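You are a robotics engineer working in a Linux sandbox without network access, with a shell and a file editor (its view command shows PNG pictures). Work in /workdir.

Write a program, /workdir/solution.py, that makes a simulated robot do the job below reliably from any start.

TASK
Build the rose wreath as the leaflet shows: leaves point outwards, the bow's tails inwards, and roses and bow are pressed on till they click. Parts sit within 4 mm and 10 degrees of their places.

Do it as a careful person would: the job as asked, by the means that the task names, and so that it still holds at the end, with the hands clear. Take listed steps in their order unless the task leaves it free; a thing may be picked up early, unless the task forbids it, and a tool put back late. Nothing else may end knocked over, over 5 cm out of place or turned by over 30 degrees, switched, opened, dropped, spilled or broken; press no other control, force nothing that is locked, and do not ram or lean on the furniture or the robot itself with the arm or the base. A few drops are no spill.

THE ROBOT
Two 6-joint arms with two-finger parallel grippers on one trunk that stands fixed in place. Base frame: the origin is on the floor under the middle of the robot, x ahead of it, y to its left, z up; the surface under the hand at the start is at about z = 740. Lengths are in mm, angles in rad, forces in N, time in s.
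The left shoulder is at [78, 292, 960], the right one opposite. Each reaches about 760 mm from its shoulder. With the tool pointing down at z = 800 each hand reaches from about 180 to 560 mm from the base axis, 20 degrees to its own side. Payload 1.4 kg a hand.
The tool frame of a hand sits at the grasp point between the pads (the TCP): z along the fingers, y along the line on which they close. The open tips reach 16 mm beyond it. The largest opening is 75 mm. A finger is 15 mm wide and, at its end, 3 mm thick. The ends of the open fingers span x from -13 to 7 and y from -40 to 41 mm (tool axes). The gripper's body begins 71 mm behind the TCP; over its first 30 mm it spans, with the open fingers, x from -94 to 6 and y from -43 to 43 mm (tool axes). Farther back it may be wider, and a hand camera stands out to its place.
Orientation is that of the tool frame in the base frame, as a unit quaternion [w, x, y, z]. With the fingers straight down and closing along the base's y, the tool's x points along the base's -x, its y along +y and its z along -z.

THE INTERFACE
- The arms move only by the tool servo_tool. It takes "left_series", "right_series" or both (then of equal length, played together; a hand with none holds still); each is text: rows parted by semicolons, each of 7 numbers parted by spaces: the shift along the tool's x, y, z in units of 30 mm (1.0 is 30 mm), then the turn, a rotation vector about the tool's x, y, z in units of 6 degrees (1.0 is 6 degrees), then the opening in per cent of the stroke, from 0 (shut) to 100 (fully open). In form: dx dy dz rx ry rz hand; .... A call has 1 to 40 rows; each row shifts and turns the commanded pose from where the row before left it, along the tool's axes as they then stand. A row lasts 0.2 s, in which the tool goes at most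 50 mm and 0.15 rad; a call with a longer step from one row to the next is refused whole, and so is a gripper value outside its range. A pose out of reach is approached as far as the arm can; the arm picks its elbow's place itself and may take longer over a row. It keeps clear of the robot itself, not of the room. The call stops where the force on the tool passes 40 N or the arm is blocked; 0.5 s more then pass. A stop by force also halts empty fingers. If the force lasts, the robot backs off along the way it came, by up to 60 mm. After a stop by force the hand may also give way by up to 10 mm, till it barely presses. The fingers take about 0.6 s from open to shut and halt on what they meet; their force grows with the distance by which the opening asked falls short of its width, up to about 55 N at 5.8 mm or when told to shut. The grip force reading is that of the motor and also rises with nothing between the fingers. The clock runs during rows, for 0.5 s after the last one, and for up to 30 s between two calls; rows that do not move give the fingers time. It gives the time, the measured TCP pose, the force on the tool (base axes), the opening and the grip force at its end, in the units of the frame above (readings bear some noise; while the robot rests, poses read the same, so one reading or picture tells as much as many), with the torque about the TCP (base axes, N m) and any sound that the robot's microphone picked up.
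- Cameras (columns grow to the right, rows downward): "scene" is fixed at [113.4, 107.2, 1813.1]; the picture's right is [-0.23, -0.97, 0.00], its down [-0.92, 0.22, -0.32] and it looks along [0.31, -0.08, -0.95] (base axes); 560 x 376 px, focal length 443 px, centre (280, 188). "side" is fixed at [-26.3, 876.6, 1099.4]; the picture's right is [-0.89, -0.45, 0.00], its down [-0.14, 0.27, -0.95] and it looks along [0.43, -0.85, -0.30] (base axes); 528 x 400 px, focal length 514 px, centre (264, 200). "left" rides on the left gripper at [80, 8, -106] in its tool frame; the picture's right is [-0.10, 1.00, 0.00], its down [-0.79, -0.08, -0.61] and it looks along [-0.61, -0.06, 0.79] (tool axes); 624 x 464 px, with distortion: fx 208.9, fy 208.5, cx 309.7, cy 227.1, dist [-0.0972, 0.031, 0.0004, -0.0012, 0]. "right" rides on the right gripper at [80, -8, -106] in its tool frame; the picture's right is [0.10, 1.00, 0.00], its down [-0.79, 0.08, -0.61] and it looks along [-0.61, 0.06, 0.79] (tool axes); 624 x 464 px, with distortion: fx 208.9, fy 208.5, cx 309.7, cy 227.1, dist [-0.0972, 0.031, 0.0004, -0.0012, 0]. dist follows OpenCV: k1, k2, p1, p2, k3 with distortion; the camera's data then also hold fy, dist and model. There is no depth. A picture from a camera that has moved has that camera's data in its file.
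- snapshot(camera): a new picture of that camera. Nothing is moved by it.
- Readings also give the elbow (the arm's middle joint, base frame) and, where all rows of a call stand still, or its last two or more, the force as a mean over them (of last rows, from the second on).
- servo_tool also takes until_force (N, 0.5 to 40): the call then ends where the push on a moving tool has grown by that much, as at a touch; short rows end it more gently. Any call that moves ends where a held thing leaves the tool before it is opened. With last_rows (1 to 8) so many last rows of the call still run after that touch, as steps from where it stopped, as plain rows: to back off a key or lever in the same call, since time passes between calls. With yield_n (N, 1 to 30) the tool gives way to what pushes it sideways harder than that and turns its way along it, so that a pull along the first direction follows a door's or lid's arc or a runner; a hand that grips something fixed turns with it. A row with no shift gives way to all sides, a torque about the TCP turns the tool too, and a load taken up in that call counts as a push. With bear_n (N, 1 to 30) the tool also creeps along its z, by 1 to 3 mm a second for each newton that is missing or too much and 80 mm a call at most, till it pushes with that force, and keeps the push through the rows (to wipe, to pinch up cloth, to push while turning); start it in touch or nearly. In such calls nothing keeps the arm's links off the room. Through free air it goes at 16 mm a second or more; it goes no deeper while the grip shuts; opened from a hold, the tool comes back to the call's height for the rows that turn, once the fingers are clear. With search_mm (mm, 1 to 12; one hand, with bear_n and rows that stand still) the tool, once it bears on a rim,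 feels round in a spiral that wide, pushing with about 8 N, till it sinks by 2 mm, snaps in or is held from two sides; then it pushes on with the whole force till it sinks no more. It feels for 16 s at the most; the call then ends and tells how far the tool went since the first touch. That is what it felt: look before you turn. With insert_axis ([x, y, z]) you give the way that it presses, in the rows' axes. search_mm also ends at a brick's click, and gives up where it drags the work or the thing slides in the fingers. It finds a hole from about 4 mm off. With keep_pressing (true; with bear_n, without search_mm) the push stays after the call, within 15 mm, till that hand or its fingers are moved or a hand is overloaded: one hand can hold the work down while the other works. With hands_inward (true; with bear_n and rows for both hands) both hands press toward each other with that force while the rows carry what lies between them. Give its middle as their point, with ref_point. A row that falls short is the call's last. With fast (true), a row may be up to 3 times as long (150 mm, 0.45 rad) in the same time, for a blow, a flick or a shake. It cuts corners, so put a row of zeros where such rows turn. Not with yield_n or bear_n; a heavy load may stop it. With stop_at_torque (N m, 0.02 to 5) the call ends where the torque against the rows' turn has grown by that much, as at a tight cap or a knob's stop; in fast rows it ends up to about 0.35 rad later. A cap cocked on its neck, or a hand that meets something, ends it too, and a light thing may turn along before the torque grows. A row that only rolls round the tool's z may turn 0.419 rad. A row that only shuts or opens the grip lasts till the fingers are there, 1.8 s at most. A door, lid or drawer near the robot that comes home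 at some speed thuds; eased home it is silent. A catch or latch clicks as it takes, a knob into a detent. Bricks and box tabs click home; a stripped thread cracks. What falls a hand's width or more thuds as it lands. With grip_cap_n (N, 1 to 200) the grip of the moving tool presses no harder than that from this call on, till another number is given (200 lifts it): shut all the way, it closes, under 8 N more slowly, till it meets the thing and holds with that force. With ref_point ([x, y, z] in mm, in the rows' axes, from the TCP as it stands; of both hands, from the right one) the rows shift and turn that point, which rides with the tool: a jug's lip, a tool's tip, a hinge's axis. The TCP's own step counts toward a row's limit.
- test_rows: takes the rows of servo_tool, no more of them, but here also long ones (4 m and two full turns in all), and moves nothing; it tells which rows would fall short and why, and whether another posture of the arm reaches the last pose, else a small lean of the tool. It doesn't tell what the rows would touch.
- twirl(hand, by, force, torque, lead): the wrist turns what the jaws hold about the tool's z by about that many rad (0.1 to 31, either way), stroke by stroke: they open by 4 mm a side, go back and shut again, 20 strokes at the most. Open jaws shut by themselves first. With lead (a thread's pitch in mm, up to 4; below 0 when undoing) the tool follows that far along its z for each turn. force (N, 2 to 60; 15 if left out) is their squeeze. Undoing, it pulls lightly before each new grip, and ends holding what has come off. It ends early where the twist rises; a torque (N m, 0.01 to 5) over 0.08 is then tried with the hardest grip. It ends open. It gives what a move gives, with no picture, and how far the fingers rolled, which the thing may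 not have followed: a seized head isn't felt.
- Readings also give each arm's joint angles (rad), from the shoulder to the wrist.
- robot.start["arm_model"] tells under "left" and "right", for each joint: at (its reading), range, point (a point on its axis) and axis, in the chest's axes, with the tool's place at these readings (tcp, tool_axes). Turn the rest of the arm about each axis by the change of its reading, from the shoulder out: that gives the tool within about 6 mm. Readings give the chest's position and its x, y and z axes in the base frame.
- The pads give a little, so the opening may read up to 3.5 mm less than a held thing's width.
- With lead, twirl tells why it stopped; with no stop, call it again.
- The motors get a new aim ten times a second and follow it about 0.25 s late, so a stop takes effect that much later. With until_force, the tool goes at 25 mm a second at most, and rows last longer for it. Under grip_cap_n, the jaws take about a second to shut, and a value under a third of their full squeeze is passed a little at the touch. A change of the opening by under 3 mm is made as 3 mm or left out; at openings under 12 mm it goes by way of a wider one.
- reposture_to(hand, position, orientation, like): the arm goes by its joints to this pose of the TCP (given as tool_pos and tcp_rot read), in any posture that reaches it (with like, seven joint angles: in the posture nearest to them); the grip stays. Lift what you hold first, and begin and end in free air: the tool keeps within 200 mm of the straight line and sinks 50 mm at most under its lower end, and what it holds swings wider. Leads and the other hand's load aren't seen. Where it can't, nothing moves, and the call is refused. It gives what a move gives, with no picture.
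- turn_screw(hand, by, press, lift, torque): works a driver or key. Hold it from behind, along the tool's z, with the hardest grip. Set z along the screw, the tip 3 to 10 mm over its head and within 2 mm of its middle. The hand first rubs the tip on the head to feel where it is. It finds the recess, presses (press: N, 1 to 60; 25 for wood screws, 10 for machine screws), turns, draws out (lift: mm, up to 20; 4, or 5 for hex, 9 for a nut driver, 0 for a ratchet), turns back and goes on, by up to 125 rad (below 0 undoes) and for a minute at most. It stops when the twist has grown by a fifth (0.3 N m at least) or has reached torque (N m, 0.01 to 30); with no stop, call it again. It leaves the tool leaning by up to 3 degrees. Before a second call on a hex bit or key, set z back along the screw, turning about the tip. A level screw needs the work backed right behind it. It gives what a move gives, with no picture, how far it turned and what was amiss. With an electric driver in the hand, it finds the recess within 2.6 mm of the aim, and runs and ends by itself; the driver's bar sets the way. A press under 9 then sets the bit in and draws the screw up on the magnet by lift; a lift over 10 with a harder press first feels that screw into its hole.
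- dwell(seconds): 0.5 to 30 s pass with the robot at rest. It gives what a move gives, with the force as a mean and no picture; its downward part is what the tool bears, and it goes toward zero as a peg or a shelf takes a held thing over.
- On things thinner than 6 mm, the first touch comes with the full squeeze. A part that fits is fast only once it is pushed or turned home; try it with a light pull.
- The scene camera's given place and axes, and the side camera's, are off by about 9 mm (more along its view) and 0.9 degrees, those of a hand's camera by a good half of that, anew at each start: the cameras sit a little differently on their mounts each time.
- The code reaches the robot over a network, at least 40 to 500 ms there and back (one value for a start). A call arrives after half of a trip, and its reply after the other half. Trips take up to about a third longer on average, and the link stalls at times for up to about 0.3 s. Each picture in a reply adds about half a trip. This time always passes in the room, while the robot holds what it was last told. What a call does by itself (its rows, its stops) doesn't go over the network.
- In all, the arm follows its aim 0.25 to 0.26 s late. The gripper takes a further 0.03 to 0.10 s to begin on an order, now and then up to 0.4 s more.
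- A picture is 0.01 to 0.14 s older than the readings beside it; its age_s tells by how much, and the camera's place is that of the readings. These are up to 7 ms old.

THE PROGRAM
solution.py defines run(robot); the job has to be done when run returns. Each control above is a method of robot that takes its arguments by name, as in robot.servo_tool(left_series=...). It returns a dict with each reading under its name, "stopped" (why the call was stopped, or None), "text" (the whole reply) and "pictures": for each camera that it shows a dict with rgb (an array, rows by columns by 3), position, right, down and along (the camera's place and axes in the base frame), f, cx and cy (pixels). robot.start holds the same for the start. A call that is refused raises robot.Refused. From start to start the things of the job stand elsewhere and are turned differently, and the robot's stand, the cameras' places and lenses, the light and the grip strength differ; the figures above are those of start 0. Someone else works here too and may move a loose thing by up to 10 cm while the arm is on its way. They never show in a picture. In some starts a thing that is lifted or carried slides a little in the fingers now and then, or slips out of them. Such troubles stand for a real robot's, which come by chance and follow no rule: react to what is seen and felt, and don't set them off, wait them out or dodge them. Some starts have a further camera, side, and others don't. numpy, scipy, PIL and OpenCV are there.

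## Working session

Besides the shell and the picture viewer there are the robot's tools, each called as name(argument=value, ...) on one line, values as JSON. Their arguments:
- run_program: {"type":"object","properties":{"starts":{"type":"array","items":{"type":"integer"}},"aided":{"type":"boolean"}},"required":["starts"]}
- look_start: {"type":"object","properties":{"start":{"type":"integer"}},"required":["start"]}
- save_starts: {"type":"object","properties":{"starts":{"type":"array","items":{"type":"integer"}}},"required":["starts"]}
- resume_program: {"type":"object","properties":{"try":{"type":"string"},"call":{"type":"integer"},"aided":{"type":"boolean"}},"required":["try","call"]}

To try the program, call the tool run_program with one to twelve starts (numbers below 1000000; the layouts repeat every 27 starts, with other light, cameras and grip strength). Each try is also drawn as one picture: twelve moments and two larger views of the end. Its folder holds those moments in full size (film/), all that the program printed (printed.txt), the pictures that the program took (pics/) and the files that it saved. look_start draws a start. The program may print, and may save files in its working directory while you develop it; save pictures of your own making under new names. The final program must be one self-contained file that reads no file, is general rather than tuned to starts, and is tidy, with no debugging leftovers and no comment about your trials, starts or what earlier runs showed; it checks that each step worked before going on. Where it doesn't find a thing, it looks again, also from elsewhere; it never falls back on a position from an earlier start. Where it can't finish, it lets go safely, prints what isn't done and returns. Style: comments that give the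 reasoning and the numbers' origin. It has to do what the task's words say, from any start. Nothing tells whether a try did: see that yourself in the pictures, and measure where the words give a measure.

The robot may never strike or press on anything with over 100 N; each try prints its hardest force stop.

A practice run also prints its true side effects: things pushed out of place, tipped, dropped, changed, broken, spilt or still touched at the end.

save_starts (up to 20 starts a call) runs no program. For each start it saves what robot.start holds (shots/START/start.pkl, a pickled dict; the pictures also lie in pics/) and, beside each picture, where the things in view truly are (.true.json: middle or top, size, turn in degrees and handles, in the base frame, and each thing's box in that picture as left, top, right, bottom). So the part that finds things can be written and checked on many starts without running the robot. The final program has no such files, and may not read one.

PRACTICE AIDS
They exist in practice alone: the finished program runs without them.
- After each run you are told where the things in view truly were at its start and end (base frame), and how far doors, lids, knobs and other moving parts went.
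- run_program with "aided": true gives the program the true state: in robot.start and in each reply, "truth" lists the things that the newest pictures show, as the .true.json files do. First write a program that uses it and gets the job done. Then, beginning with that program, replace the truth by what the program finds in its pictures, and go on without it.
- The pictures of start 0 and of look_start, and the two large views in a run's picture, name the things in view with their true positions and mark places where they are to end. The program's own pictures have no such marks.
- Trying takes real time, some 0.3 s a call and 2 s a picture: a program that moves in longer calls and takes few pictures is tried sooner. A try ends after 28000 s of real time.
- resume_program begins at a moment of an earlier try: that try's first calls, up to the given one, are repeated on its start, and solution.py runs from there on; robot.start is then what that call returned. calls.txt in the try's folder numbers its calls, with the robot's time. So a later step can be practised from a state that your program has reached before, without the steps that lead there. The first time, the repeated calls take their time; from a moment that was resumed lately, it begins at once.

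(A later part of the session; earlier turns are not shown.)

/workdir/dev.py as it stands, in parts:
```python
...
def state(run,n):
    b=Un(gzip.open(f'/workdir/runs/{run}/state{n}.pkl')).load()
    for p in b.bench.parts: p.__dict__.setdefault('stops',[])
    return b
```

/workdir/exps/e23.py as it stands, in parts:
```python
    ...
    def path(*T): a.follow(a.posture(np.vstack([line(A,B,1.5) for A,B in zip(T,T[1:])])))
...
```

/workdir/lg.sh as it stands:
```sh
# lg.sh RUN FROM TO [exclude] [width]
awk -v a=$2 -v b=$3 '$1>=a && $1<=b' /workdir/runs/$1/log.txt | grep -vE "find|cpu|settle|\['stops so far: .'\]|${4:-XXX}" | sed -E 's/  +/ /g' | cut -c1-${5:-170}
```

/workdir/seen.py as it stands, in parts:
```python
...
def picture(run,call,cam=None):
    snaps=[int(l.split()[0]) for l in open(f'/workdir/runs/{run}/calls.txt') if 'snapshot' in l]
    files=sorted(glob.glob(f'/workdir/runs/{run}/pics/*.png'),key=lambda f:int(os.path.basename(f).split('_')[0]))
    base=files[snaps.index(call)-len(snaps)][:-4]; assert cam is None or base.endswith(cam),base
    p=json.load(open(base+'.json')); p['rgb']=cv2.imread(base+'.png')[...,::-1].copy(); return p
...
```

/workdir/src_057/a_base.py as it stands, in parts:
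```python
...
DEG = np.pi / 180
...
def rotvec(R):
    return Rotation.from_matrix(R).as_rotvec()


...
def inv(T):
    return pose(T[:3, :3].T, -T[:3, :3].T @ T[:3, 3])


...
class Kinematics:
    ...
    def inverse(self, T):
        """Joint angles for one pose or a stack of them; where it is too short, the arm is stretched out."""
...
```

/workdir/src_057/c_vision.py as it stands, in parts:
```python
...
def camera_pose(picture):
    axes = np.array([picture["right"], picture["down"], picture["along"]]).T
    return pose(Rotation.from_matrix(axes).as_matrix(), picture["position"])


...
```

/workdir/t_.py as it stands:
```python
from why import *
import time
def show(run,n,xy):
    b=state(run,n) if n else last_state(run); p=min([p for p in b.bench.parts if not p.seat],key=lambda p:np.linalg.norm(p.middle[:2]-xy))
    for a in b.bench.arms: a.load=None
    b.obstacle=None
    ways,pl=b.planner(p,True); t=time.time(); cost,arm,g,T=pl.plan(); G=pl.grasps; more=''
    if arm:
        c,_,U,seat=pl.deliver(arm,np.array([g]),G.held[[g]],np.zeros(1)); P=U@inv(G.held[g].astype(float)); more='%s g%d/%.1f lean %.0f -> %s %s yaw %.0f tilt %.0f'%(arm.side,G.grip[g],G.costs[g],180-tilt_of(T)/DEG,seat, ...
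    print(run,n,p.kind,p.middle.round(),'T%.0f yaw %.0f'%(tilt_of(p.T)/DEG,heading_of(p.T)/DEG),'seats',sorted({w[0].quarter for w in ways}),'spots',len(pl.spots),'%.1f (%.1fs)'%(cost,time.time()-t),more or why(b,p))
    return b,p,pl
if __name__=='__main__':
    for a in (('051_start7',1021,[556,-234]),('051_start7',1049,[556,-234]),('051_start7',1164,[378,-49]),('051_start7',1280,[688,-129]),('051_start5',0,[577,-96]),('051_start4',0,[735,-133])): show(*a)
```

run_program(starts=[31,37,48,40,51,27,28,30,36,42,43,44], aided=true)

```text
start 31: the program ran to its end; ended at 2734 s after 1357 calls; force stops 0; side effects: none; picture: runs/057_start31/film.png
truly, at the start (base frame, mm): looped wreath arc middle [667.0, 16.0, 751.0], turned -39.0 degrees; plain wreath arc middle [656.0, 368.0, 763.0], turned -77.0 degrees; plain wreath arc middle [559.0, 295.0, 765.0], turned -82.0 degrees; plain wreath arc middle [492.0, 286.0, 765.0], turned -82.0 degrees; leaf sprig middle [488.0, 47.0, 742.0], turned -40.0 degrees; leaf sprig middle [577.0, -310.0, 759.0], turned 0.0 degrees; leaf sprig middle [738.0, -128.0, 742.0], turned -42.0 degrees; leaf sprig middle [520.0, -491.0, 742.0], turned 99.0 degrees; leaf sprig middle [601.0, -123.0, 742.0], turned 117.0 degrees; wreath rose middle [723.0, -438.0, 756.0], turned -149.0 degrees; wreath rose middle [379.0, -382.0, 756.0], turned 110.0 degrees; wreath rose middle [502.0, -310.0, 770.0], turned -90.0 degrees; wreath rose middle [497.0, -221.0, 770.0], turned -116.0 degrees; wreath rose middle [486.0, -111.0, 756.0], turned -132.0 degrees; wreath rose middle [359.0, -187.0, 756.0], turned 6.0 degrees; satin bow middle [529.0, 152.0, 759.0], turned -61.0 degrees
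truly, at the end (base frame, mm): looped wreath arc middle [512.0, -44.0, 751.0], turned -86.0 degrees; plain wreath arc middle [423.0, 19.0, 751.0], turned 5.0 degrees; plain wreath arc middle [428.0, -119.0, 751.0], turned -176.0 degrees; plain wreath arc middle [356.0, -54.0, 751.0], turned 93.0 degrees; leaf sprig middle [418.0, 59.0, 759.0], turned 95.0 degrees; leaf sprig middle [525.0, -94.0, 759.0], turned -24.0 degrees; leaf sprig middle [317.0, -57.0, 759.0], turned -177.0 degrees; leaf sprig middle [433.0, -159.0, 759.0], turned -86.0 degrees; leaf sprig middle [519.0, 9.0, 758.0], turned 32.0 degrees; wreath rose middle [452.0, 26.0, 770.0], turned -78.0 degrees; wreath rose middle [399.0, -126.0, 770.0], turned 95.0 degrees; wreath rose middle [350.0, -24.0, 770.0], turned -180.0 degrees; wreath rose middle [390.0, 21.0, 770.0], turned 36.0 degrees; wreath rose middle [354.0, -87.0, 770.0], turned 44.0 degrees; wreath rose middle [461.0, -121.0, 770.0], turned -73.0 degrees; satin bow middle [488.0, -45.0, 769.0], turned -87.0 degrees
Setback: the looped arc may have been moved
Setback: the looped arc is not where it was
Setback: the leaf may have been moved
Setback: the leaf was not gripped well
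The wreath is built.
GOOD 2.5 mm 1 deg

start 37: the program ran to its end; ended at 2882 s after 1303 calls; force stops 0; side effects: none; picture: runs/057_start37/film.png
truly, at the start (base frame, mm): looped wreath arc middle [533.0, 77.0, 751.0], turned -139.0 degrees; plain wreath arc middle [465.0, 343.0, 765.0], turned -87.0 degrees; plain wreath arc middle [397.0, 339.0, 765.0], turned -87.0 degrees; plain wreath arc middle [330.0, 336.0, 765.0], turned -87.0 degrees; leaf sprig middle [354.0, -381.0, 742.0], turned 138.0 degrees; leaf sprig middle [427.0, -210.0, 759.0], turned 0.0 degrees; leaf sprig middle [218.0, -169.0, 750.0], turned -8.0 degrees; leaf sprig middle [578.0, -122.0, 742.0], turned -54.0 degrees; leaf sprig middle [227.0, -258.0, 750.0], turned 64.0 degrees; wreath rose middle [273.0, -25.0, 756.0], turned 63.0 degrees; wreath rose middle [204.0, -85.0, 756.0], turned -3.0 degrees; wreath rose middle [329.0, -216.0, 770.0], turned 93.0 degrees; wreath rose middle [572.0, -275.0, 756.0], turned 48.0 degrees; wreath rose middle [381.0, -71.0, 756.0], turned 129.0 degrees; wreath rose middle [483.0, -63.0, 756.0], turned 45.0 degrees; satin bow middle [535.0, 220.0, 754.0], turned 140.0 degrees
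truly, at the end (base frame, mm): looped wreath arc middle [427.0, 42.0, 751.0], turned -91.0 degrees; plain wreath arc middle [344.0, 114.0, 751.0], turned 0.0 degrees; plain wreath arc middle [338.0, -26.0, 751.0], turned 179.0 degrees; plain wreath arc middle [271.0, 46.0, 751.0], turned 89.0 degrees; leaf sprig middle [232.0, 45.0, 759.0], turned 179.0 degrees; leaf sprig middle [343.0, 153.0, 759.0], turned 90.0 degrees; leaf sprig middle [339.0, -65.0, 759.0], turned -91.0 degrees; leaf sprig middle [437.0, -8.0, 759.0], turned -29.0 degrees; leaf sprig middle [438.0, 95.0, 759.0], turned 27.0 degrees; wreath rose middle [308.0, -29.0, 770.0], turned -111.0 degrees; wreath rose middle [374.0, 118.0, 770.0], turned 56.0 degrees; wreath rose middle [268.0, 76.0, 770.0], turned 53.0 degrees; wreath rose middle [371.0, -30.0, 770.0], turned -31.0 degrees; wreath rose middle [266.0, 13.0, 770.0], turned -18.0 degrees; wreath rose middle [311.0, 118.0, 770.0], turned 120.0 degrees; satin bow middle [403.0, 44.0, 769.0], turned -91.0 degrees
Setback: the leaf may have been moved
Setback: the white rose does not click on
The wreath is built.
GOOD 2.0 mm 1 deg

start 48: the program ran to its end; ended at 3211 s after 1407 calls; force stops 0; side effects: none; picture: runs/057_start48/film.png
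truly, at the start (base frame, mm): looped wreath arc middle [588.0, 218.0, 751.0], turned 136.0 degrees; plain wreath arc middle [633.0, 443.0, 760.0], turned 46.0 degrees; plain wreath arc middle [495.0, 484.0, 765.0], turned -81.0 degrees; plain wreath arc middle [428.0, 473.0, 765.0], turned -81.0 degrees; leaf sprig middle [386.0, 68.0, 742.0], turned -34.0 degrees; leaf sprig middle [527.0, -110.0, 759.0], turned 0.0 degrees; leaf sprig middle [549.0, -246.0, 750.0], turned 30.0 degrees; leaf sprig middle [570.0, 79.0, 742.0], turned -131.0 degrees; leaf sprig middle [499.0, -307.0, 742.0], turned 136.0 degrees; wreath rose middle [621.0, -290.0, 756.0], turned 99.0 degrees; wreath rose middle [358.0, -293.0, 756.0], turned -26.0 degrees; wreath rose middle [452.0, -110.0, 770.0], turned -90.0 degrees; wreath rose middle [462.0, 88.0, 756.0], turned -89.0 degrees; wreath rose middle [655.0, 71.0, 756.0], turned -115.0 degrees; wreath rose middle [302.0, -138.0, 756.0], turned 125.0 degrees; satin bow middle [398.0, 323.0, 754.0], turned 56.0 degrees
truly, at the end (base frame, mm): looped wreath arc middle [462.0, 134.0, 751.0], turned -81.0 degrees; plain wreath arc middle [366.0, 191.0, 751.0], turned 10.0 degrees; plain wreath arc middle [386.0, 52.0, 751.0], turned -170.0 degrees; plain wreath arc middle [308.0, 111.0, 751.0], turned 99.0 degrees; leaf sprig middle [480.0, 87.0, 759.0], turned -19.0 degrees; leaf sprig middle [463.0, 188.0, 759.0], turned 37.0 degrees; leaf sprig middle [269.0, 103.0, 759.0], turned -171.0 degrees; leaf sprig middle [358.0, 230.0, 759.0], turned 100.0 degrees; leaf sprig middle [394.0, 14.0, 759.0], turned -80.0 degrees; wreath rose middle [299.0, 140.0, 770.0], turned -51.0 degrees; wreath rose middle [395.0, 200.0, 770.0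], turned -66.0 degrees; wreath rose middle [358.0, 43.0, 770.0], turned 123.0 degrees; wreath rose middle [334.0, 189.0, 770.0], turned 81.0 degrees; wreath rose middle [419.0, 54.0, 770.0], turned -32.0 degrees; wreath rose middle [309.0, 78.0, 770.0], turned -164.0 degrees; satin bow middle [437.0, 132.0, 769.0], turned -81.0 degrees
Setback: the plain arc does not sit in its place
Setback: the leaf is not where it was
Setback: no leaf is found
Setback: no leaf is found
Setback: no leaf is found
Setback: no leaf is found
Setback: no leaf is found
Setback: the leaf may have been moved
The wreath is built.
GOOD 2.0 mm 1 deg

start 40: the program ran to its end; ended at 1882 s after 1095 calls; force stops 0; side effects: none; picture: runs/057_start40/film.png
truly, at the start (base frame, mm): looped wreath arc middle [686.0, -23.0, 751.0], turned -119.0 degrees; plain wreath arc middle [670.0, 271.0, 760.0], turned -99.0 degrees; plain wreath arc middle [556.0, 251.0, 765.0], turned -85.0 degrees; plain wreath arc middle [488.0, 245.0, 765.0], turned -85.0 degrees; leaf sprig middle [395.0, -339.0, 749.0], turned -8.0 degrees; leaf sprig middle [577.0, -260.0, 759.0], turned 0.0 degrees; leaf sprig middle [631.0, -452.0, 742.0], turned 11.0 degrees; leaf sprig middle [492.0, -41.0, 742.0], turned 109.0 degrees; leaf sprig middle [573.0, -71.0, 742.0], turned -91.0 degrees; wreath rose middle [441.0, -404.0, 756.0], turned -63.0 degrees; wreath rose middle [642.0, -233.0, 770.0], turned -8.0 degrees; wreath rose middle [496.0, -216.0, 770.0], turned 52.0 degrees; wreath rose middle [513.0, -444.0, 756.0], turned -166.0 degrees; wreath rose middle [380.0, -10.0, 756.0], turned -44.0 degrees; wreath rose middle [535.0, -357.0, 770.0], turned 105.0 degrees; satin bow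 middle [536.0, 94.0, 754.0], turned 73.0 degrees
truly, at the end (base frame, mm): looped wreath arc middle [510.0, -21.0, 751.0], turned -87.0 degrees; plain wreath arc middle [425.0, -94.0, 751.0], turned -177.0 degrees; plain wreath arc middle [422.0, 45.0, 751.0], turned 3.0 degrees; plain wreath arc middle [354.0, -27.0, 751.0], turned 92.0 degrees; leaf sprig middle [523.0, -70.0, 759.0], turned -25.0 degrees; leaf sprig middle [419.0, 84.0, 759.0], turned 93.0 degrees; leaf sprig middle [428.0, -134.0, 759.0], turned -87.0 degrees; leaf sprig middle [518.0, 32.0, 758.0], turned 31.0 degrees; leaf sprig middle [315.0, -29.0, 759.0], turned -178.0 degrees; wreath rose middle [395.0, -100.0, 770.0], turned -14.0 degrees; wreath rose middle [349.0, 3.0, 770.0], turned -21.0 degrees; wreath rose middle [452.0, 51.0, 770.0], turned 131.0 degrees; wreath rose middle [351.0, -59.0, 770.0], turned 55.0 degrees; wreath rose middle [390.0, 47.0, 770.0], turned 15.0 degrees; wreath rose middle [458.0, -97.0, 770.0], turned 49.0 degrees; satin bow middle [486.0, -21.0, 769.0], turned -87.0 degrees
The wreath is built.
GOOD 1.7 mm 1 deg

start 51: the program ran to its end; ended at 1542 s after 840 calls; force stops 0; side effects: none; picture: runs/057_start51/film.png
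truly, at the start (base frame, mm): looped wreath arc middle [556.0, 111.0, 751.0], turned -110.0 degrees; plain wreath arc middle [365.0, 225.0, 751.0], turned 23.0 degrees; plain wreath arc middle [489.0, 468.0, 765.0], turned -83.0 degrees; plain wreath arc middle [421.0, 460.0, 765.0], turned -83.0 degrees; leaf sprig middle [307.0, 136.0, 742.0], turned 10.0 degrees; leaf sprig middle [477.0, -110.0, 759.0], turned 0.0 degrees; leaf sprig middle [355.0, -320.0, 742.0], turned 168.0 degrees; leaf sprig middle [403.0, -245.0, 750.0], turned 39.0 degrees; leaf sprig middle [532.0, -153.0, 759.0], turned 0.0 degrees; wreath rose middle [449.0, 76.0, 756.0], turned 29.0 degrees; wreath rose middle [609.0, -205.0, 756.0], turned 45.0 degrees; wreath rose middle [402.0, -110.0, 770.0], turned -90.0 degrees; wreath rose middle [282.0, -97.0, 758.0], turned 154.0 degrees; wreath rose middle [504.0, 240.0, 756.0], turned 38.0 degrees; wreath rose middle [484.0, -296.0, 756.0], turned 47.0 degrees; satin bow middle [317.0, 509.0, 767.0], turned 52.0 degrees
truly, at the end (base frame, mm): looped wreath arc middle [305.0, 200.0, 751.0], turned 27.0 degrees; plain wreath arc middle [373.0, 61.0, 751.0], turned -153.0 degrees; plain wreath arc middle [280.0, 93.0, 751.0], turned 117.0 degrees; plain wreath arc middle [405.0, 153.0, 751.0], turned -63.0 degrees; leaf sprig middle [345.0, 232.0, 759.0], turned 89.0 degrees; leaf sprig middle [468.0, -51.0, 756.0], turned 119.0 degrees; leaf sprig middle [392.0, 26.0, 759.0], turned -63.0 degrees; leaf sprig middle [440.0, 172.0, 759.0], turned 27.0 degrees; leaf sprig middle [253.0, 186.0, 759.0], turned 145.0 degrees; wreath rose middle [554.0, 304.0, 756.0], turned 69.0 degrees; wreath rose middle [609.0, -205.0, 756.0], turned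 45.0 degrees; wreath rose middle [402.0, -110.0, 770.0], turned -90.0 degrees; wreath rose middle [282.0, -97.0, 758.0], turned 154.0 degrees; wreath rose middle [504.0, 240.0, 756.0], turned 38.0 degrees; wreath rose middle [484.0, -296.0, 756.0], turned 47.0 degrees; satin bow middle [317.0, 509.0, 767.0], turned 52.0 degrees
Setback: no free way for the left arm
Setback: the wreath is not seen
Setback: the wreath is not seen
Setback: no free way for the left arm
Setback: no free way for the left arm
Setback: no free way for the left arm
Setback: no free way for the left arm
Setback: no free way for the left arm
Setback: no free way for the left arm
Setback: no free way for the left arm
Setback: no free way for the left arm
Setback: no free way for the left arm
Setback: no free way for the left arm
Setback: no free way for the left arm
Setback: no free way for the left arm
Setback: no free way for the left arm
Setback: no free way for the left arm
Setback: no free way for the left arm
Setback: no free way for the left arm
Not done: the five leaves, the orange roses, the white roses, the bow.
BAD leaf1 112.6/62 z+0, rose1 216.0/0 z-12, rose1 159.6/0 z-12, rose2 156.3/0 z-12, rose2 182.6/0 z+0 (8)

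start 27: the program ran to its end; ended at 1923 s after 1003 calls; force stops 0; side effects: none; picture: runs/057_start27/film.png
truly, at the start (base frame, mm): looped wreath arc middle [584.0, 93.0, 751.0], turned -84.0 degrees; plain wreath arc middle [593.0, 306.0, 757.0], turned -77.0 degrees; plain wreath arc middle [459.0, 399.0, 765.0], turned -90.0 degrees; plain wreath arc middle [369.0, 463.0, 765.0], turned -108.0 degrees; leaf sprig middle [457.0, 239.0, 742.0], turned 67.0 degrees; leaf sprig middle [477.0, -160.0, 759.0], turned 0.0 degrees; leaf sprig middle [280.0, -104.0, 749.0], turned 7.0 degrees; leaf sprig middle [616.0, -58.0, 742.0], turned 74.0 degrees; leaf sprig middle [603.0, -300.0, 742.0], turned -58.0 degrees; wreath rose middle [343.0, 71.0, 756.0], turned -41.0 degrees; wreath rose middle [365.0, -329.0, 756.0], turned 52.0 degrees; wreath rose middle [402.0, -160.0, 770.0], turned -90.0 degrees; wreath rose middle [354.0, -253.0, 770.0], turned -13.0 degrees; wreath rose middle [266.0, -32.0, 756.0], turned 49.0 degrees; wreath rose middle [267.0, -286.0, 756.0], turned 55.0 degrees; satin bow middle [298.0, 231.0, 754.0], turned -148.0 degrees
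truly, at the end (base frame, mm): looped wreath arc middle [476.0, 76.0, 751.0], turned -86.0 degrees; plain wreath arc middle [321.0, 70.0, 751.0], turned 94.0 degrees; plain wreath arc middle [387.0, 142.0, 751.0], turned 3.0 degrees; plain wreath arc middle [394.0, 2.0, 751.0], turned -177.0 degrees; leaf sprig middle [482.0, 129.0, 759.0], turned 32.0 degrees; leaf sprig middle [490.0, 26.0, 759.0], turned -24.0 degrees; leaf sprig middle [384.0, 181.0, 759.0], turned 93.0 degrees; leaf sprig middle [282.0, 65.0, 759.0], turned -176.0 degrees; leaf sprig middle [397.0, -37.0, 759.0], turned -87.0 degrees; wreath rose middle [416.0, 147.0, 770.0], turned 118.0 degrees; wreath rose middle [315.0, 99.0, 770.0], turned -128.0 degrees; wreath rose middle [364.0, -3.0, 770.0], turned -42.0 degrees; wreath rose middle [427.0, 0.0, 770.0], turned 41.0 degrees; wreath rose middle [354.0, 144.0, 770.0], turned 2.0 degrees; wreath rose middle [320.0, 37.0, 770.0], turned 126.0 degrees; satin bow middle [451.0, 75.0, 769.0], turned -86.0 degrees
Setback: the leaf may have been moved
The wreath is built.
GOOD 2.2 mm 1 deg

start 28: the program ran to its end; ended at 2165 s after 1250 calls; force stops 0; side effects: none; picture: runs/057_start28/film.png
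truly, at the start (base frame, mm): looped wreath arc middle [612.0, 96.0, 751.0], turned 34.0 degrees; plain wreath arc middle [596.0, 347.0, 764.0], turned -78.0 degrees; plain wreath arc middle [488.0, 388.0, 765.0], turned -86.0 degrees; plain wreath arc middle [420.0, 384.0, 765.0], turned -86.0 degrees; leaf sprig middle [438.0, 44.0, 742.0], turned 73.0 degrees; leaf sprig middle [527.0, -210.0, 759.0], turned 0.0 degrees; leaf sprig middle [436.0, -366.0, 742.0], turned 153.0 degrees; leaf sprig middle [317.0, -127.0, 742.0], turned -65.0 degrees; leaf sprig middle [671.0, -52.0, 742.0], turned -145.0 degrees; wreath rose middle [367.0, -300.0, 770.0], turned -150.0 degrees; wreath rose middle [363.0, -38.0, 756.0], turned -156.0 degrees; wreath rose middle [453.0, -273.0, 770.0], turned 119.0 degrees; wreath rose middle [559.0, -45.0, 756.0], turned -36.0 degrees; wreath rose middle [404.0, 127.0, 756.0], turned -53.0 degrees; wreath rose middle [585.0, -111.0, 770.0], turned -91.0 degrees; satin bow middle [304.0, 393.0, 756.0], turned 152.0 degrees
truly, at the end (base frame, mm): looped wreath arc middle [462.0, 36.0, 751.0], turned -89.0 degrees; plain wreath arc middle [376.0, 105.0, 751.0], turned 1.0 degrees; plain wreath arc middle [376.0, -35.0, 751.0], turned -179.0 degrees; plain wreath arc middle [307.0, 35.0, 751.0], turned 91.0 degrees; leaf sprig middle [374.0, 144.0, 759.0], turned 91.0 degrees; leaf sprig middle [473.0, -14.0, 759.0], turned -27.0 degrees; leaf sprig middle [267.0, 33.0, 759.0], turned -179.0 degrees; leaf sprig middle [471.0, 89.0, 759.0], turned 29.0 degrees; leaf sprig middle [378.0, -74.0, 759.0], turned -89.0 degrees; wreath rose middle [346.0, -39.0, 770.0], turned -102.0 degrees; wreath rose middle [406.0, 110.0, 770.0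], turned 118.0 degrees; wreath rose middle [302.0, 65.0, 770.0], turned -106.0 degrees; wreath rose middle [303.0, 2.0, 770.0], turned 55.0 degrees; wreath rose middle [344.0, 108.0, 770.0], turned 155.0 degrees; wreath rose middle [409.0, -38.0, 770.0], turned -124.0 degrees; satin bow middle [437.0, 37.0, 769.0], turned -88.0 degrees
Setback: the plain arc is not where it was
Setback: the right arm fell short
Setback: the leaf was not gripped well
Setback: the leaf may have been moved
Setback: the leaf may have been moved
Setback: the leaf is not where it was
Setback: the leaf may have been moved
The wreath is built.
GOOD 2.1 mm 1 deg

start 30: the program ran to its end; ended at 1838 s after 1059 calls; force stops 0; side effects: none; picture: runs/057_start30/film.png
truly, at the start (base frame, mm): looped wreath arc middle [519.0, -14.0, 751.0], turned 80.0 degrees; plain wreath arc middle [544.0, 260.0, 765.0], turned 98.0 degrees; plain wreath arc middle [468.0, 235.0, 765.0], turned 98.0 degrees; plain wreath arc middle [391.0, 266.0, 765.0], turned -85.0 degrees; leaf sprig middle [394.0, 64.0, 742.0], turned -86.0 degrees; leaf sprig middle [477.0, -310.0, 759.0], turned 0.0 degrees; leaf sprig middle [595.0, -174.0, 742.0], turned 138.0 degrees; leaf sprig middle [293.0, -460.0, 742.0], turned -127.0 degrees; leaf sprig middle [417.0, -509.0, 742.0], turned -60.0 degrees; wreath rose middle [616.0, -365.0, 756.0], turned 26.0 degrees; wreath rose middle [253.0, -302.0, 756.0], turned 29.0 degrees; wreath rose middle [385.0, -330.0, 770.0], turned -108.0 degrees; wreath rose middle [361.0, -43.0, 756.0], turned -113.0 degrees; wreath rose middle [266.0, -222.0, 756.0], turned -135.0 degrees; wreath rose middle [260.0, -75.0, 756.0], turned 125.0 degrees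; satin bow middle [309.0, 89.0, 754.0], turned -3.0 degrees
truly, at the end (base frame, mm): looped wreath arc middle [407.0, 50.0, 751.0], turned -45.0 degrees; plain wreath arc middle [296.0, 42.0, 751.0], turned 43.0 degrees; plain wreath arc middle [293.0, -56.0, 751.0], turned 135.0 degrees; plain wreath arc middle [392.0, -59.0, 751.0], turned -136.0 degrees; leaf sprig middle [378.0, 94.0, 759.0], turned 73.0 degrees; leaf sprig middle [449.0, 21.0, 759.0], turned 17.0 degrees; leaf sprig middle [266.0, -84.0, 759.0], turned -135.0 degrees; leaf sprig middle [420.0, -87.0, 759.0], turned -46.0 degrees; leaf sprig middle [268.0, 70.0, 759.0], turned 133.0 degrees; wreath rose middle [269.0, -37.0, 770.0], turned -165.0 degrees; wreath rose middle [315.0, 66.0, 770.0], turned -99.0 degrees; wreath rose middle [373.0, -83.0, 770.0], turned -30.0 degrees; wreath rose middle [313.0, -82.0, 770.0], turned 133.0 degrees; wreath rose middle [419.0, -40.0, 770.0], turned -177.0 degrees; wreath rose middle [270.0, 23.0, 770.0], turned -43.0 degrees; satin bow middle [388.0, 33.0, 769.0], turned -46.0 degrees
The wreath is built.
GOOD 2.6 mm 2 deg

start 36: the program ran to its end; ended at 1948 s after 1080 calls; force stops 0; side effects: none; picture: runs/057_start36/film.png
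truly, at the start (base frame, mm): looped wreath arc middle [559.0, 38.0, 751.0], turned -41.0 degrees; plain wreath arc middle [528.0, 268.0, 765.0], turned -121.0 degrees; plain wreath arc middle [432.0, 273.0, 765.0], turned -99.0 degrees; plain wreath arc middle [365.0, 284.0, 765.0], turned -99.0 degrees; leaf sprig middle [452.0, -95.0, 742.0], turned 67.0 degrees; leaf sprig middle [483.0, -304.0, 759.0], turned -3.0 degrees; leaf sprig middle [627.0, -163.0, 742.0], turned 15.0 degrees; leaf sprig middle [288.0, -131.0, 742.0], turned -77.0 degrees; leaf sprig middle [568.0, -355.0, 749.0], turned -158.0 degrees; wreath rose middle [551.0, -463.0, 756.0], turned -61.0 degrees; wreath rose middle [325.0, -405.0, 770.0], turned -118.0 degrees; wreath rose middle [408.0, -300.0, 770.0], turned -93.0 degrees; wreath rose middle [374.0, -196.0, 770.0], turned 150.0 degrees; wreath rose middle [502.0, -225.0, 770.0], turned 6.0 degrees; wreath rose middle [374.0, -83.0, 756.0], turned -124.0 degrees; satin bow middle [273.0, 302.0, 768.0], turned -161.0 degrees
truly, at the end (base frame, mm): looped wreath arc middle [423.0, 46.0, 751.0], turned -86.0 degrees; plain wreath arc middle [341.0, -30.0, 751.0], turned -175.0 degrees; plain wreath arc middle [333.0, 109.0, 751.0], turned 5.0 degrees; plain wreath arc middle [268.0, 34.0, 751.0], turned 94.0 degrees; leaf sprig middle [429.0, 99.0, 759.0], turned 32.0 degrees; leaf sprig middle [437.0, -3.0, 759.0], turned -24.0 degrees; leaf sprig middle [328.0, 149.0, 759.0], turned 95.0 degrees; leaf sprig middle [228.0, 30.0, 759.0], turned -176.0 degrees; leaf sprig middle [346.0, -69.0, 759.0], turned -85.0 degrees; wreath rose middle [261.0, 64.0, 770.0], turned -43.0 degrees; wreath rose middle [312.0, -37.0, 770.0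], turned -51.0 degrees; wreath rose middle [363.0, 116.0, 770.0], turned 170.0 degrees; wreath rose middle [266.0, 2.0, 770.0], turned -26.0 degrees; wreath rose middle [374.0, -31.0, 770.0], turned 116.0 degrees; wreath rose middle [300.0, 110.0, 770.0], turned 98.0 degrees; satin bow middle [398.0, 46.0, 769.0], turned -86.0 degrees
Setback: the right arm fell short
Setback: the leaf may have been moved
The wreath is built.
BAD arc2 4.5/0 z+0 (1)

start 42: the program ran to its end; ended at 2000 s after 879 calls; force stops 0; side effects: none; picture: runs/057_start42/film.png
truly, at the start (base frame, mm): looped wreath arc middle [500.0, 90.0, 751.0], turned 66.0 degrees; plain wreath arc middle [313.0, 167.0, 751.0], turned -75.0 degrees; plain wreath arc middle [384.0, 347.0, 765.0], turned -95.0 degrees; plain wreath arc middle [317.0, 354.0, 765.0], turned -95.0 degrees; leaf sprig middle [576.0, -296.0, 742.0], turned -89.0 degrees; leaf sprig middle [427.0, -160.0, 759.0], turned 0.0 degrees; leaf sprig middle [396.0, 53.0, 742.0], turned 7.0 degrees; leaf sprig middle [209.0, -139.0, 742.0], turned -178.0 degrees; leaf sprig middle [562.0, -35.0, 742.0], turned 49.0 degrees; wreath rose middle [414.0, -78.0, 770.0], turned -69.0 degrees; wreath rose middle [360.0, -343.0, 756.0], turned -178.0 degrees; wreath rose middle [383.0, -217.0, 770.0], turned 82.0 degrees; wreath rose middle [257.0, -310.0, 756.0], turned 13.0 degrees; wreath rose middle [282.0, 44.0, 756.0], turned 90.0 degrees; wreath rose middle [298.0, -225.0, 770.0], turned 171.0 degrees; satin bow middle [468.0, 212.0, 762.0], turned 82.0 degrees
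truly, at the end (base frame, mm): looped wreath arc middle [427.0, 80.0, 751.0], turned -90.0 degrees; plain wreath arc middle [343.0, 154.0, 751.0], turned -3.0 degrees; plain wreath arc middle [272.0, 88.0, 751.0], turned 90.0 degrees; plain wreath arc middle [340.0, 14.0, 751.0], turned 177.0 degrees; leaf sprig middle [438.0, 30.0, 759.0], turned -27.0 degrees; leaf sprig middle [343.0, 193.0, 759.0], turned 87.0 degrees; leaf sprig middle [437.0, 133.0, 759.0], turned 29.0 degrees; leaf sprig middle [292.0, -101.0, 777.0], turned -51.0 degrees; leaf sprig middle [339.0, -26.0, 759.0], turned -93.0 degrees; wreath rose middle [415.0, -78.0, 770.0], turned -69.0 degrees; wreath rose middle [360.0, -343.0, 756.0], turned -178.0 degrees; wreath rose middle [384.0, -217.0, 770.0], turned 82.0 degrees; wreath rose middle [257.0, -310.0, 756.0], turned 13.0 degrees; wreath rose middle [322.0, -124.0, 770.0], turned -165.0 degrees; wreath rose middle [299.0, -225.0, 770.0], turned 171.0 degrees; satin bow middle [539.0, 219.0, 754.0], turned 149.0 degrees
Setback: the right arm fell short
Setback: no free way for the left arm
Setback: the leaf may have been moved
Setback: the leaf may have been moved
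Setback: the leaf may have been moved
Setback: the leaf was not gripped well
Setback: the leaf may have been moved
Setback: stopped in row 5 (left hand): the held thing left the tool; the commanded pose is now the measured one
Setback: the leaf is not where it was
Setback: the leaf is not where it was
Setback: no leaf is found
Setback: no leaf is found
Setback: no leaf is found
Setback: no leaf is found
Setback: no leaf is found
Not done: the five leaves, the orange roses, the white roses, the bow.
BAD arc2 5.0/0 z+0, leaf2 153.5/93 z+0, rose1 238.0/0 z+0, rose1 259.6/0 z+0, rose2 244.7/0 z+0 (9)

start 43: the program ran to its end; ended at 7115 s after 4380 calls; force stops 0; side effects: none; picture: runs/057_start43/film.png
truly, at the start (base frame, mm): looped wreath arc middle [574.0, 35.0, 751.0], turned -72.0 degrees; plain wreath arc middle [544.0, 355.0, 765.0], turned 71.0 degrees; plain wreath arc middle [451.0, 309.0, 765.0], turned -111.0 degrees; plain wreath arc middle [387.0, 333.0, 765.0], turned -111.0 degrees; leaf sprig middle [521.0, -394.0, 742.0], turned -163.0 degrees; leaf sprig middle [477.0, -210.0, 759.0], turned 0.0 degrees; leaf sprig middle [391.0, -434.0, 742.0], turned 175.0 degrees; leaf sprig middle [562.0, -104.0, 745.0], turned 129.0 degrees; leaf sprig middle [348.0, 0.0, 742.0], turned -107.0 degrees; wreath rose middle [264.0, 109.0, 756.0], turned 19.0 degrees; wreath rose middle [463.0, -70.0, 756.0], turned -53.0 degrees; wreath rose middle [393.0, -230.0, 770.0], turned 1.0 degrees; wreath rose middle [530.0, -271.0, 770.0], turned -18.0 degrees; wreath rose middle [281.0, -207.0, 757.0], turned -141.0 degrees; wreath rose middle [321.0, -72.0, 756.0], turned 173.0 degrees; satin bow middle [254.0, 326.0, 755.0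], turned -106.0 degrees
truly, at the end (base frame, mm): looped wreath arc middle [587.0, 27.0, 751.0], turned -151.0 degrees; plain wreath arc middle [350.0, 91.0, 751.0], turned -4.0 degrees; plain wreath arc middle [272.0, 28.0, 751.0], turned 84.0 degrees; plain wreath arc middle [333.0, -51.0, 751.0], turned 173.0 degrees; leaf sprig middle [329.0, -90.0, 759.0], turned -97.0 degrees; leaf sprig middle [434.0, -53.0, 750.0], turned -31.0 degrees; leaf sprig middle [233.0, 30.0, 759.0], turned 174.0 degrees; leaf sprig middle [351.0, 130.0, 759.0], turned 86.0 degrees; leaf sprig middle [434.0, -33.0, 754.0], turned -68.0 degrees; wreath rose middle [271.0, 58.0, 770.0], turned 165.0 degrees; wreath rose middle [380.0, 93.0, 770.0], turned 8.0 degrees; wreath rose middle [302.0, -51.0, 770.0], turned -148.0 degrees; wreath rose middle [318.0, 97.0, 770.0], turned 123.0 degrees; wreath rose middle [365.0, -59.0, 770.0], turned -173.0 degrees; wreath rose middle [265.0, -5.0, 770.0], turned -7.0 degrees; satin bow middle [356.0, 304.0, 768.0], turned -89.0 degrees
Setback: the right arm is held up
Setback: the wreath is not seen
Setback: the leaf does not sit in its place
Setback: the leaf may have been moved
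Setback: the leaf was not gripped well
Setback: the leaf is not where it was
Setback: no leaf is found
Setback: the wreath is not seen
Setback: the wreath is not seen
Setback: the wreath is not seen
Setback: the wreath is not seen
Setback: the bow does not click on
Setback: the bow does not click on
Setback: the bow does not click on
Setback: the bow does not click on
Setback: the bow does not click on
Setback: the bow does not click on
Setback: the bow does not click on
Setback: the bow does not click on
Setback: the bow does not click on
Setback: the bow does not click on
Setback: the bow does not click on
Setback: the bow does not click on
Setback: the bow does not click on
Not done: the bow.
BAD arc1 262.1/57 z+0, arc2 180.0/33 z+0, arc3 136.0/123 z+0, leaf0 117.3/21 z-5, leaf0 218.4/35 z-5 (6)

start 44: the program ran to its end; ended at 2891 s after 1498 calls; force stops 1, the hardest at 40 N; side effects: none; picture: runs/057_start44/film.png
truly, at the start (base frame, mm): looped wreath arc middle [581.0, 225.0, 751.0], turned -177.0 degrees; plain wreath arc middle [577.0, 547.0, 765.0], turned 108.0 degrees; plain wreath arc middle [461.0, 488.0, 765.0], turned -100.0 degrees; plain wreath arc middle [364.0, 453.0, 765.0], turned -104.0 degrees; leaf sprig middle [450.0, 92.0, 742.0], turned 75.0 degrees; leaf sprig middle [477.0, -110.0, 759.0], turned 0.0 degrees; leaf sprig middle [508.0, -321.0, 742.0], turned -33.0 degrees; leaf sprig middle [369.0, 152.0, 742.0], turned 126.0 degrees; leaf sprig middle [605.0, 74.0, 742.0], turned -118.0 degrees; wreath rose middle [284.0, 148.0, 756.0], turned -8.0 degrees; wreath rose middle [512.0, 3.0, 770.0], turned -152.0 degrees; wreath rose middle [394.0, -94.0, 770.0], turned -23.0 degrees; wreath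 rose middle [544.0, -245.0, 757.0], turned -102.0 degrees; wreath rose middle [388.0, -202.0, 770.0], turned -122.0 degrees; wreath rose middle [319.0, -173.0, 770.0], turned -89.0 degrees; satin bow middle [366.0, 259.0, 754.0], turned 174.0 degrees
truly, at the end (base frame, mm): looped wreath arc middle [381.0, 76.0, 767.0], turned -177.0 degrees; plain wreath arc middle [341.0, 62.0, 751.0], turned 177.0 degrees; plain wreath arc middle [352.0, 203.0, 751.0], turned -1.0 degrees; plain wreath arc middle [278.0, 137.0, 751.0], turned 87.0 degrees; leaf sprig middle [605.0, 364.0, 742.0], turned 120.0 degrees; leaf sprig middle [341.0, 23.0, 759.0], turned -93.0 degrees; leaf sprig middle [238.0, 138.0, 759.0], turned 177.0 degrees; leaf sprig middle [539.0, 197.0, 742.0], turned 90.0 degrees; leaf sprig middle [352.0, 448.0, 756.0], turned 0.0 degrees; wreath rose middle [562.0, 124.0, 756.0], turned 134.0 degrees; wreath rose middle [498.0, 17.0, 770.0], turned -149.0 degrees; wreath rose middle [387.0, -88.0, 770.0], turned -19.0 degrees; wreath rose middle [544.0, -244.0, 756.0], turned -103.0 degrees; wreath rose middle [388.0, -196.0, 770.0], turned -118.0 degrees; wreath rose middle [317.0, -172.0, 770.0], turned -86.0 degrees; satin bow middle [302.0, 329.0, 754.0], turned -90.0 degrees
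Setback: the leaf was not gripped well
Setback: stopped in row 4 (left hand): the force on the tool passed its limit at 40 N (the readings are from after the stop); the commanded pose is now the measured one
Setback: the left arm is held up
Setback: the wreath is not seen
Setback: the wreath is not seen
Setback: the wreath is not seen
Setback: the wreath is not seen
Setback: the wreath is not seen
Setback: the wreath is not seen
Setback: the wreath is not seen
Setback: the wreath is not seen
Setback: the wreath is not seen
Setback: the wreath is not seen
Setback: the wreath is not seen
Setback: the wreath is not seen
Setback: the wreath is not seen
Setback: the wreath is not seen
Setback: the wreath is not seen
Setback: the wreath is not seen
Setback: the wreath is not seen
Setback: the wreath is not seen
Setback: the wreath is not seen
Setback: the wreath is not seen
Setback: the wreath is not seen
Setback: the wreath is not seen
Setback: the wreath is not seen
Setback: the wreath is not seen
Setback: the wreath is not seen
Setback: the wreath is not seen
Setback: the wreath is not seen
Setback: the wreath is not seen
Setback: the wreath is not seen
Setback: the wreath is not seen
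Setback: the wreath is not seen
Setback: the wreath is not seen
Setback: the wreath is not seen
Setback: the wreath is not seen
Setback: the wreath is not seen
Setback: the wreath is not seen
Not done: the five leaves, the orange roses, the white roses, the bow.
BAD arc1 103.2/86 z+0, arc2 38.0/4 z+0, arc3 38.4/6 z+0, leaf0 41.9/22 z+0, leaf0 104.4/34 z+0 (14)
```

```bash
cd /workdir; for r in 43 44; do echo "== $r"; n=$(grep -m1 "held up" runs/057_start$r/log.txt | awk '{print $1}'); ./lg.sh 057_start$r $((n-42)) $((n+12)) "off anchor|cpu" 230; done
```

```text
== 43
 501 measure [-0.1 -0.1 -0.1 -0.1 -0. -0.1] [ 22. 131.] [ 70. 188.] ring 0.82 [-0.9 -0.8 0.7] [-0.8 0.1 0.4] [-0.6 -0.5 0.7] [-0.8 0.5 0.5]
 501 leaf [-0.2, -0.2, -2] [ 0.5 0.6 -10.1]
 505 measure [-0.6 1.1 0.6 -2.1 1.3 0.6] [ 78. 166.] [141. 206.] ring 0.84 [ 0.4 0.8 -0.1] [-1. 0.4 -0.2] [ 1.8 0.3 -0.1] [ 0.4 0.1 -0.1]
 505 holds leaf 0 [0.1 0.1 0.7] [-1.1 2.2 -0.5]
 505 FETCH leaf [ 474.4 -209. 757.8] tilt 4
 510 plan 0.2 right grip 0 cost 0.0 lean 4 room 0.41 at [ 471.9 -209.6 758.5]
 512 before [-0.5 0.6 -0.1] [173.] [205.] 0.87
 516 width 36.3 37.2 [-1. -0.7 0.7] [ 0.9 0. -0.7]
 519 drawn out (np.float64(0.949787992273844), np.float64(0.909864883901658))
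 521 held 0 [ 0.7 0.1 -0.1 -0.1 -0.2 -1. ] [143.] [167.]
 521 BRING 0.2 seat (0, 1) [446.8 -18. 774.8] lean 7 room 0.28
 525 witness 1.4 0.0 265.0 [0.5 0.8 0.4] own [-0.7 0. 0.7]
 527 measure [ 0.7 -0. -0.3 0.1 0. 0.2] [ 50. 143.] [ 88. 166.] ring 0.86 [-1. 0.3 0.1] [-1.2 -0.3 -0. ] [-0.6 -0.2 0.3] [-0.6 -0.5 0. ]
 532 measure [ 0.2 -0. -0.1 -0. -0.1 -0.1] [ 35. 144.] [ 81. 166.] ring 0.86 [-0.2 -0.1 0. ] [-0.1 0. 0.2] [-0.2 -0. 0.1] [-0.1 -0. 0.1]
 533 over 0.4 2.5
 534 sink 2.6 lead 28 [-2.1 -1.6 1.6]
 535 sink 4.6 lead 34 [-2.1 -1.6 1.8]
 536 sink 4.6 lead 37 [-1.8 -1. 1.9]
 536 leaf over [1.5 2.1] [ 1.4 1.3 -2.6]
 539 measure [ 0.1 -0. -0. -0. -0.1 -0.1] [ 48. 133.] [ 80. 164.] ring 0.86 [-0.3 -0.5 0. ] [ 0.1 -0.3 0.1] [-0.6 -0.3 0.1] [-0.2 -0.2 0.1]
 539 leaf [-0.45, -0.45, -1.8] [ 1.9 1.8 -4. ]
 541 SETBACK the right arm is held up
 541 BRING 0.2 seat (0, 1) [444.9 -18.1 775.7] lean 7 room 0.28
 546 witness 1.4 0.0 265.0 [0.5 0.8 0.4] own [-0.7 0. 0.7]
 548 measure [ 0.7 -0.1 -0.4 -0.1 -0.5 -0.3] [ 29. 125.] [ 75. 165.] ring 0.40 [-3.8 -7.5 -0.3] [-1.4 -5. -0.5] [-6.7 -5. -0.4] [-4.6 -3.1 -0.3]
 548 measure [-0.4 0.1 0.1 0.3 0.6 0.3] [ 34. 124.] [ 84. 166.] ring 0.49 [ 5. -6.6 0.5] [ 7. -3.8 0.2] [ 1.7 -4.2 0.2] [ 4.2 -2. 0.2]
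 548 measure [-0.2 0.1 0. 0.3 0.3 0.2] [ 36. 125.] [ 84. 168.] ring 0.45 [5.5 0.1 0.5] [ 1.6 -3.5 0.2] [ 7.2 -4.4 0.2] [ 3.8 -7.4 0.1]
 548 measure [-0.5 0.1 0.1 0.2 0.8 0.2] [ 31. 125.] [ 79. 168.] ring 0.36 [ 5.3 -5.3 0.5] [ 6.3 -3.6 0.2] [ 2.8 -4.2 0.3] [ 4.1 -2.8 0.3]
 548 measure [-0.9 0.2 0.3 0.4 1.1 0.4] [ 31. 125.] [ 80. 169.] ring 0.31 [ 4.1 -3.1 0.7] [ 3.5 -3.6 0.3] [ 3.4 -3.9 0.4] [ 2.9 -4.4 0.3]
 548 measure [-0.9 0.1 0.2 0.3 1.3 0.3] [ 28. 125.] [ 69. 170.] ring 0.29 [ 4.2 -3.6 0.6] [ 4.3 -3.3 0.3] [ 2.9 -4. 0.4] [ 3.1 -3.8 0.4]
== 44
 542 plan 5.0 left grip 0 cost 2.6 lean 10 room 0.04 at [594.6 78.7 739.6]
 545 before [ 3.5 -1.6 0.9] [171.] [202.] 0.88
 552 width 35.9 37.2 [ 0.6 1.6 -3.1] [-0.4 0. -0.8]
 554 held 10 [-0.5 2.4 0.3 5.3 8. 1.5] [159.] [184.]
 554 BRING 0.5 seat (0, -1) [444.5 174.6 781.4] lean 31 room 0.64
 560 witness 1.7 0.0 320.0 [ 0.3 -0.7 0.6] own [-0.8 -0.3 0.5]
 562 measure [ 0.1 -0.1 0. -0.4 -0.2 -0.3] [ 5. 159.] [ 99. 188.] ring 0.86 [-0.1 1.4 0.1] [ 0.4 0.3 -0. ] [-0.1 1.2 -0.5] [ 0.4 0.5 -0.3]
 566 measure [-0. -0.1 0. -0. 0. -0.2] [ 5. 159.] [ 93. 181.] ring 0.86 [-0.1 -0.2 0.3] [-0.1 -0.2 0.3] [ 0.1 -0.2 0.4] [-0. -0.2 0.3]
 569 over 0.4 3.5
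 570 sink 4.2 lead 28 [-1.2 0.9 1.9]
 571 sink 5.1 lead 34 [-1.8 0.9 3. ]
 572 sink 5.4 lead 38 [-1.9 1.8 4. ]
 572 leaf over [1.5 2.1] [ 2.3 2. -2.4]
 575 measure [-0.4 -0.2 0. -0.3 0.3 -0.1] [ 8. 157.] [ 91. 182.] ring 0.86 [-0.8 -0.2 -1.1] [-0.7 -0.1 -1. ] [-0.8 -0.2 -1. ] [-0.8 -0.2 -0.9]
 575 leaf [-0.45, -0.45, -1.8] [ 3.2 2.2 -2. ]
 578 measure [ 0.1 0.1 -0. 0.1 -0. 0. ] [ 4. 145.] [ 88. 180.] ring 0.87 [-1.1 0.4 -0.3] [-1.2 0.4 -0.1] [-0.6 -0.1 -0.2] [-0.9 0.1 -0.2]
 578 leaf [-0.45, -0.8, -1.8] [ 4.3 1.8 -4.3]
 580 SETBACK the left arm is held up
 580 BRING 0.5 seat (0, -1) [436.4 75.7 780.3] lean 32 room 0.71
 589 witness 1.2 0.0 265.0 [-0.2 -0.8 0.5] own [-0.7 0.5 0.5]
 591 measure [ 0.1 -0.2 -0. 0.3 0.9 -0.2] [42. 97.] [121. 132.] ring 0.13 [-1.4 -1.1 1.8] [-1.5 0.7 1.6] [-2. 0.1 1.8] [-2. 1.4 1.7]
 591 measure [-1.3 0.9 0.2 0.9 1.7 -0.4] [39. 97.] [129. 133.] ring 0.29 [1.4 0.5 1.1] [0.8 1.3 0.9] [1.3 0.8 1. ] [0.9 1.1 0.8]
 591 measure [-1.2 0.8 0.2 0.9 1.6 -0.3] [39. 97.] [128. 132.] ring 0.25 [1.9 1.4 1.1] [0.6 1.3 0.9] [2.4 0.7 0.9] [1.2 0.3 0.8]
 591 measure [-1.1 0.8 0.2 1. 1.7 -0.3] [40. 97.] [128. 132.] ring 0.24 [1.5 0.9 1.2] [0.7 1.3 1. ] [1.5 0.9 1.1] [0.9 0.9 0.9]
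 591 measure [-1.1 0.8 0.2 1. 1.6 -0.3] [40. 97.] [132. 132.] ring 0.25 [ 1.6 -0. 1.3] [1.5 1.1 1. ] [1.2 0.8 1. ] [1.2 1.3 0.9]
 591 measure [-1.1 0.8 0.2 0.9 1.6 -0.3] [40. 97.] [130. 132.] ring 0.23 [1.6 0.7 1.2] [1. 1.3 1. ] [1.4 0.9 1. ] [1. 1.1 0.9]
 591 SETBACK the wreath is not seen
 591 BRING 5.0 seat None [514.8 238.5 762.8] lean 11 room 0.52
```

```bash
cd /workdir && export OMP_NUM_THREADS=1; cat > tmp/t7.py <<'E'
from t_ import *
for run,n,m,k in (('056_start5',818,817,1),('057_start43',541,539,1),('057_start44',580,578,0)):
    b=state(run,n); a=b.bench.arms[k]
    T0=camera_pose(picture(run,m))@inv(a.mount); q0=a.kin.inverse(T0)
    print(run,'moved',(a.read-T0)[:3,3].round(1),'turn',(rotvec(a.read[:3,:3]@T0[:3,:3].T)/DEG).round(1),'dq',(a.q-q0).round(3),'q',a.q.round(2),'F',a.force, 'cmd-read',(a.command-a.read)[:3,3].round(1))
    print('   lims',a.kin.low.round(2),a.kin.high.round(2))
E
python3 -c "import sys; sys.path.insert(0,'.'); exec(open('tmp/t7.py').read())"; awk '$1+0>=537 && $1+0<=543' runs/057_start43/calls.txt;  awk '$1+0>=576 && $1+0<=582' runs/057_start44/calls.txt; python3 seen.py 057_start44 420 575,577,578,590,591 3
```

```text
056_start5 moved [12.1  9.  -3.5] turn [-14.3  15.1   3.2] dq [-0.02  0.32 -0.73  0.81 -0.06 -0.06] q [ 0.83  1.09  0.99  0.73  0.98 -0.56] F [-6.46 -4.78  2.18] cmd-read [0. 0. 0.]
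   lims [-2.58 -1.54  0.03 -1.54  0.03 -2.06] [3.02 2.06 3.05 1.54 3.11 2.06]
057_start43 moved [ 6.6  0.8 -7.6] turn [-3.4 15.9 -3.8] dq [-0.04  0.17 -0.38  0.48 -0.1   0.07] q [0.6  0.77 1.55 0.52 1.71 1.07] F [4.76 2.72 1.71] cmd-read [ 3.7  0.5 -2.3]
   lims [-2.58 -1.54  0.03 -1.54  0.03 -2.06] [3.02 2.06 3.05 1.54 3.11 2.06]
057_start44 moved [ 8.7 -2.6 -6.4] turn [ 2.3 10.7  3. ] dq [-0.01  0.06 -0.24  0.4  -0.01  0.07] q [ 0.46  0.43  2.23 -0.1   2.09  0.86] F [ 2.46 -1.75  1.88] cmd-read [ 5.9 -0.9 -4.6]
   lims [-2.58 -1.54  0.03 -1.54  0.03 -2.06] [3.02 2.06 3.05 1.54 3.11 2.06]
537 971.4 s servo_tool
538 971.5 s snapshot
539 971.6 s snapshot
540 977.7 s servo_tool
541 979.1 s servo_tool
542 987.0 s servo_tool
543 988.4 s servo_tool
576 1059.3 s servo_tool
577 1059.4 s snapshot
578 1059.5 s snapshot
579 1066.2 s servo_tool
580 1067.6 s servo_tool
581 1069.7 s servo_tool
582 1074.8 s servo_tool
```

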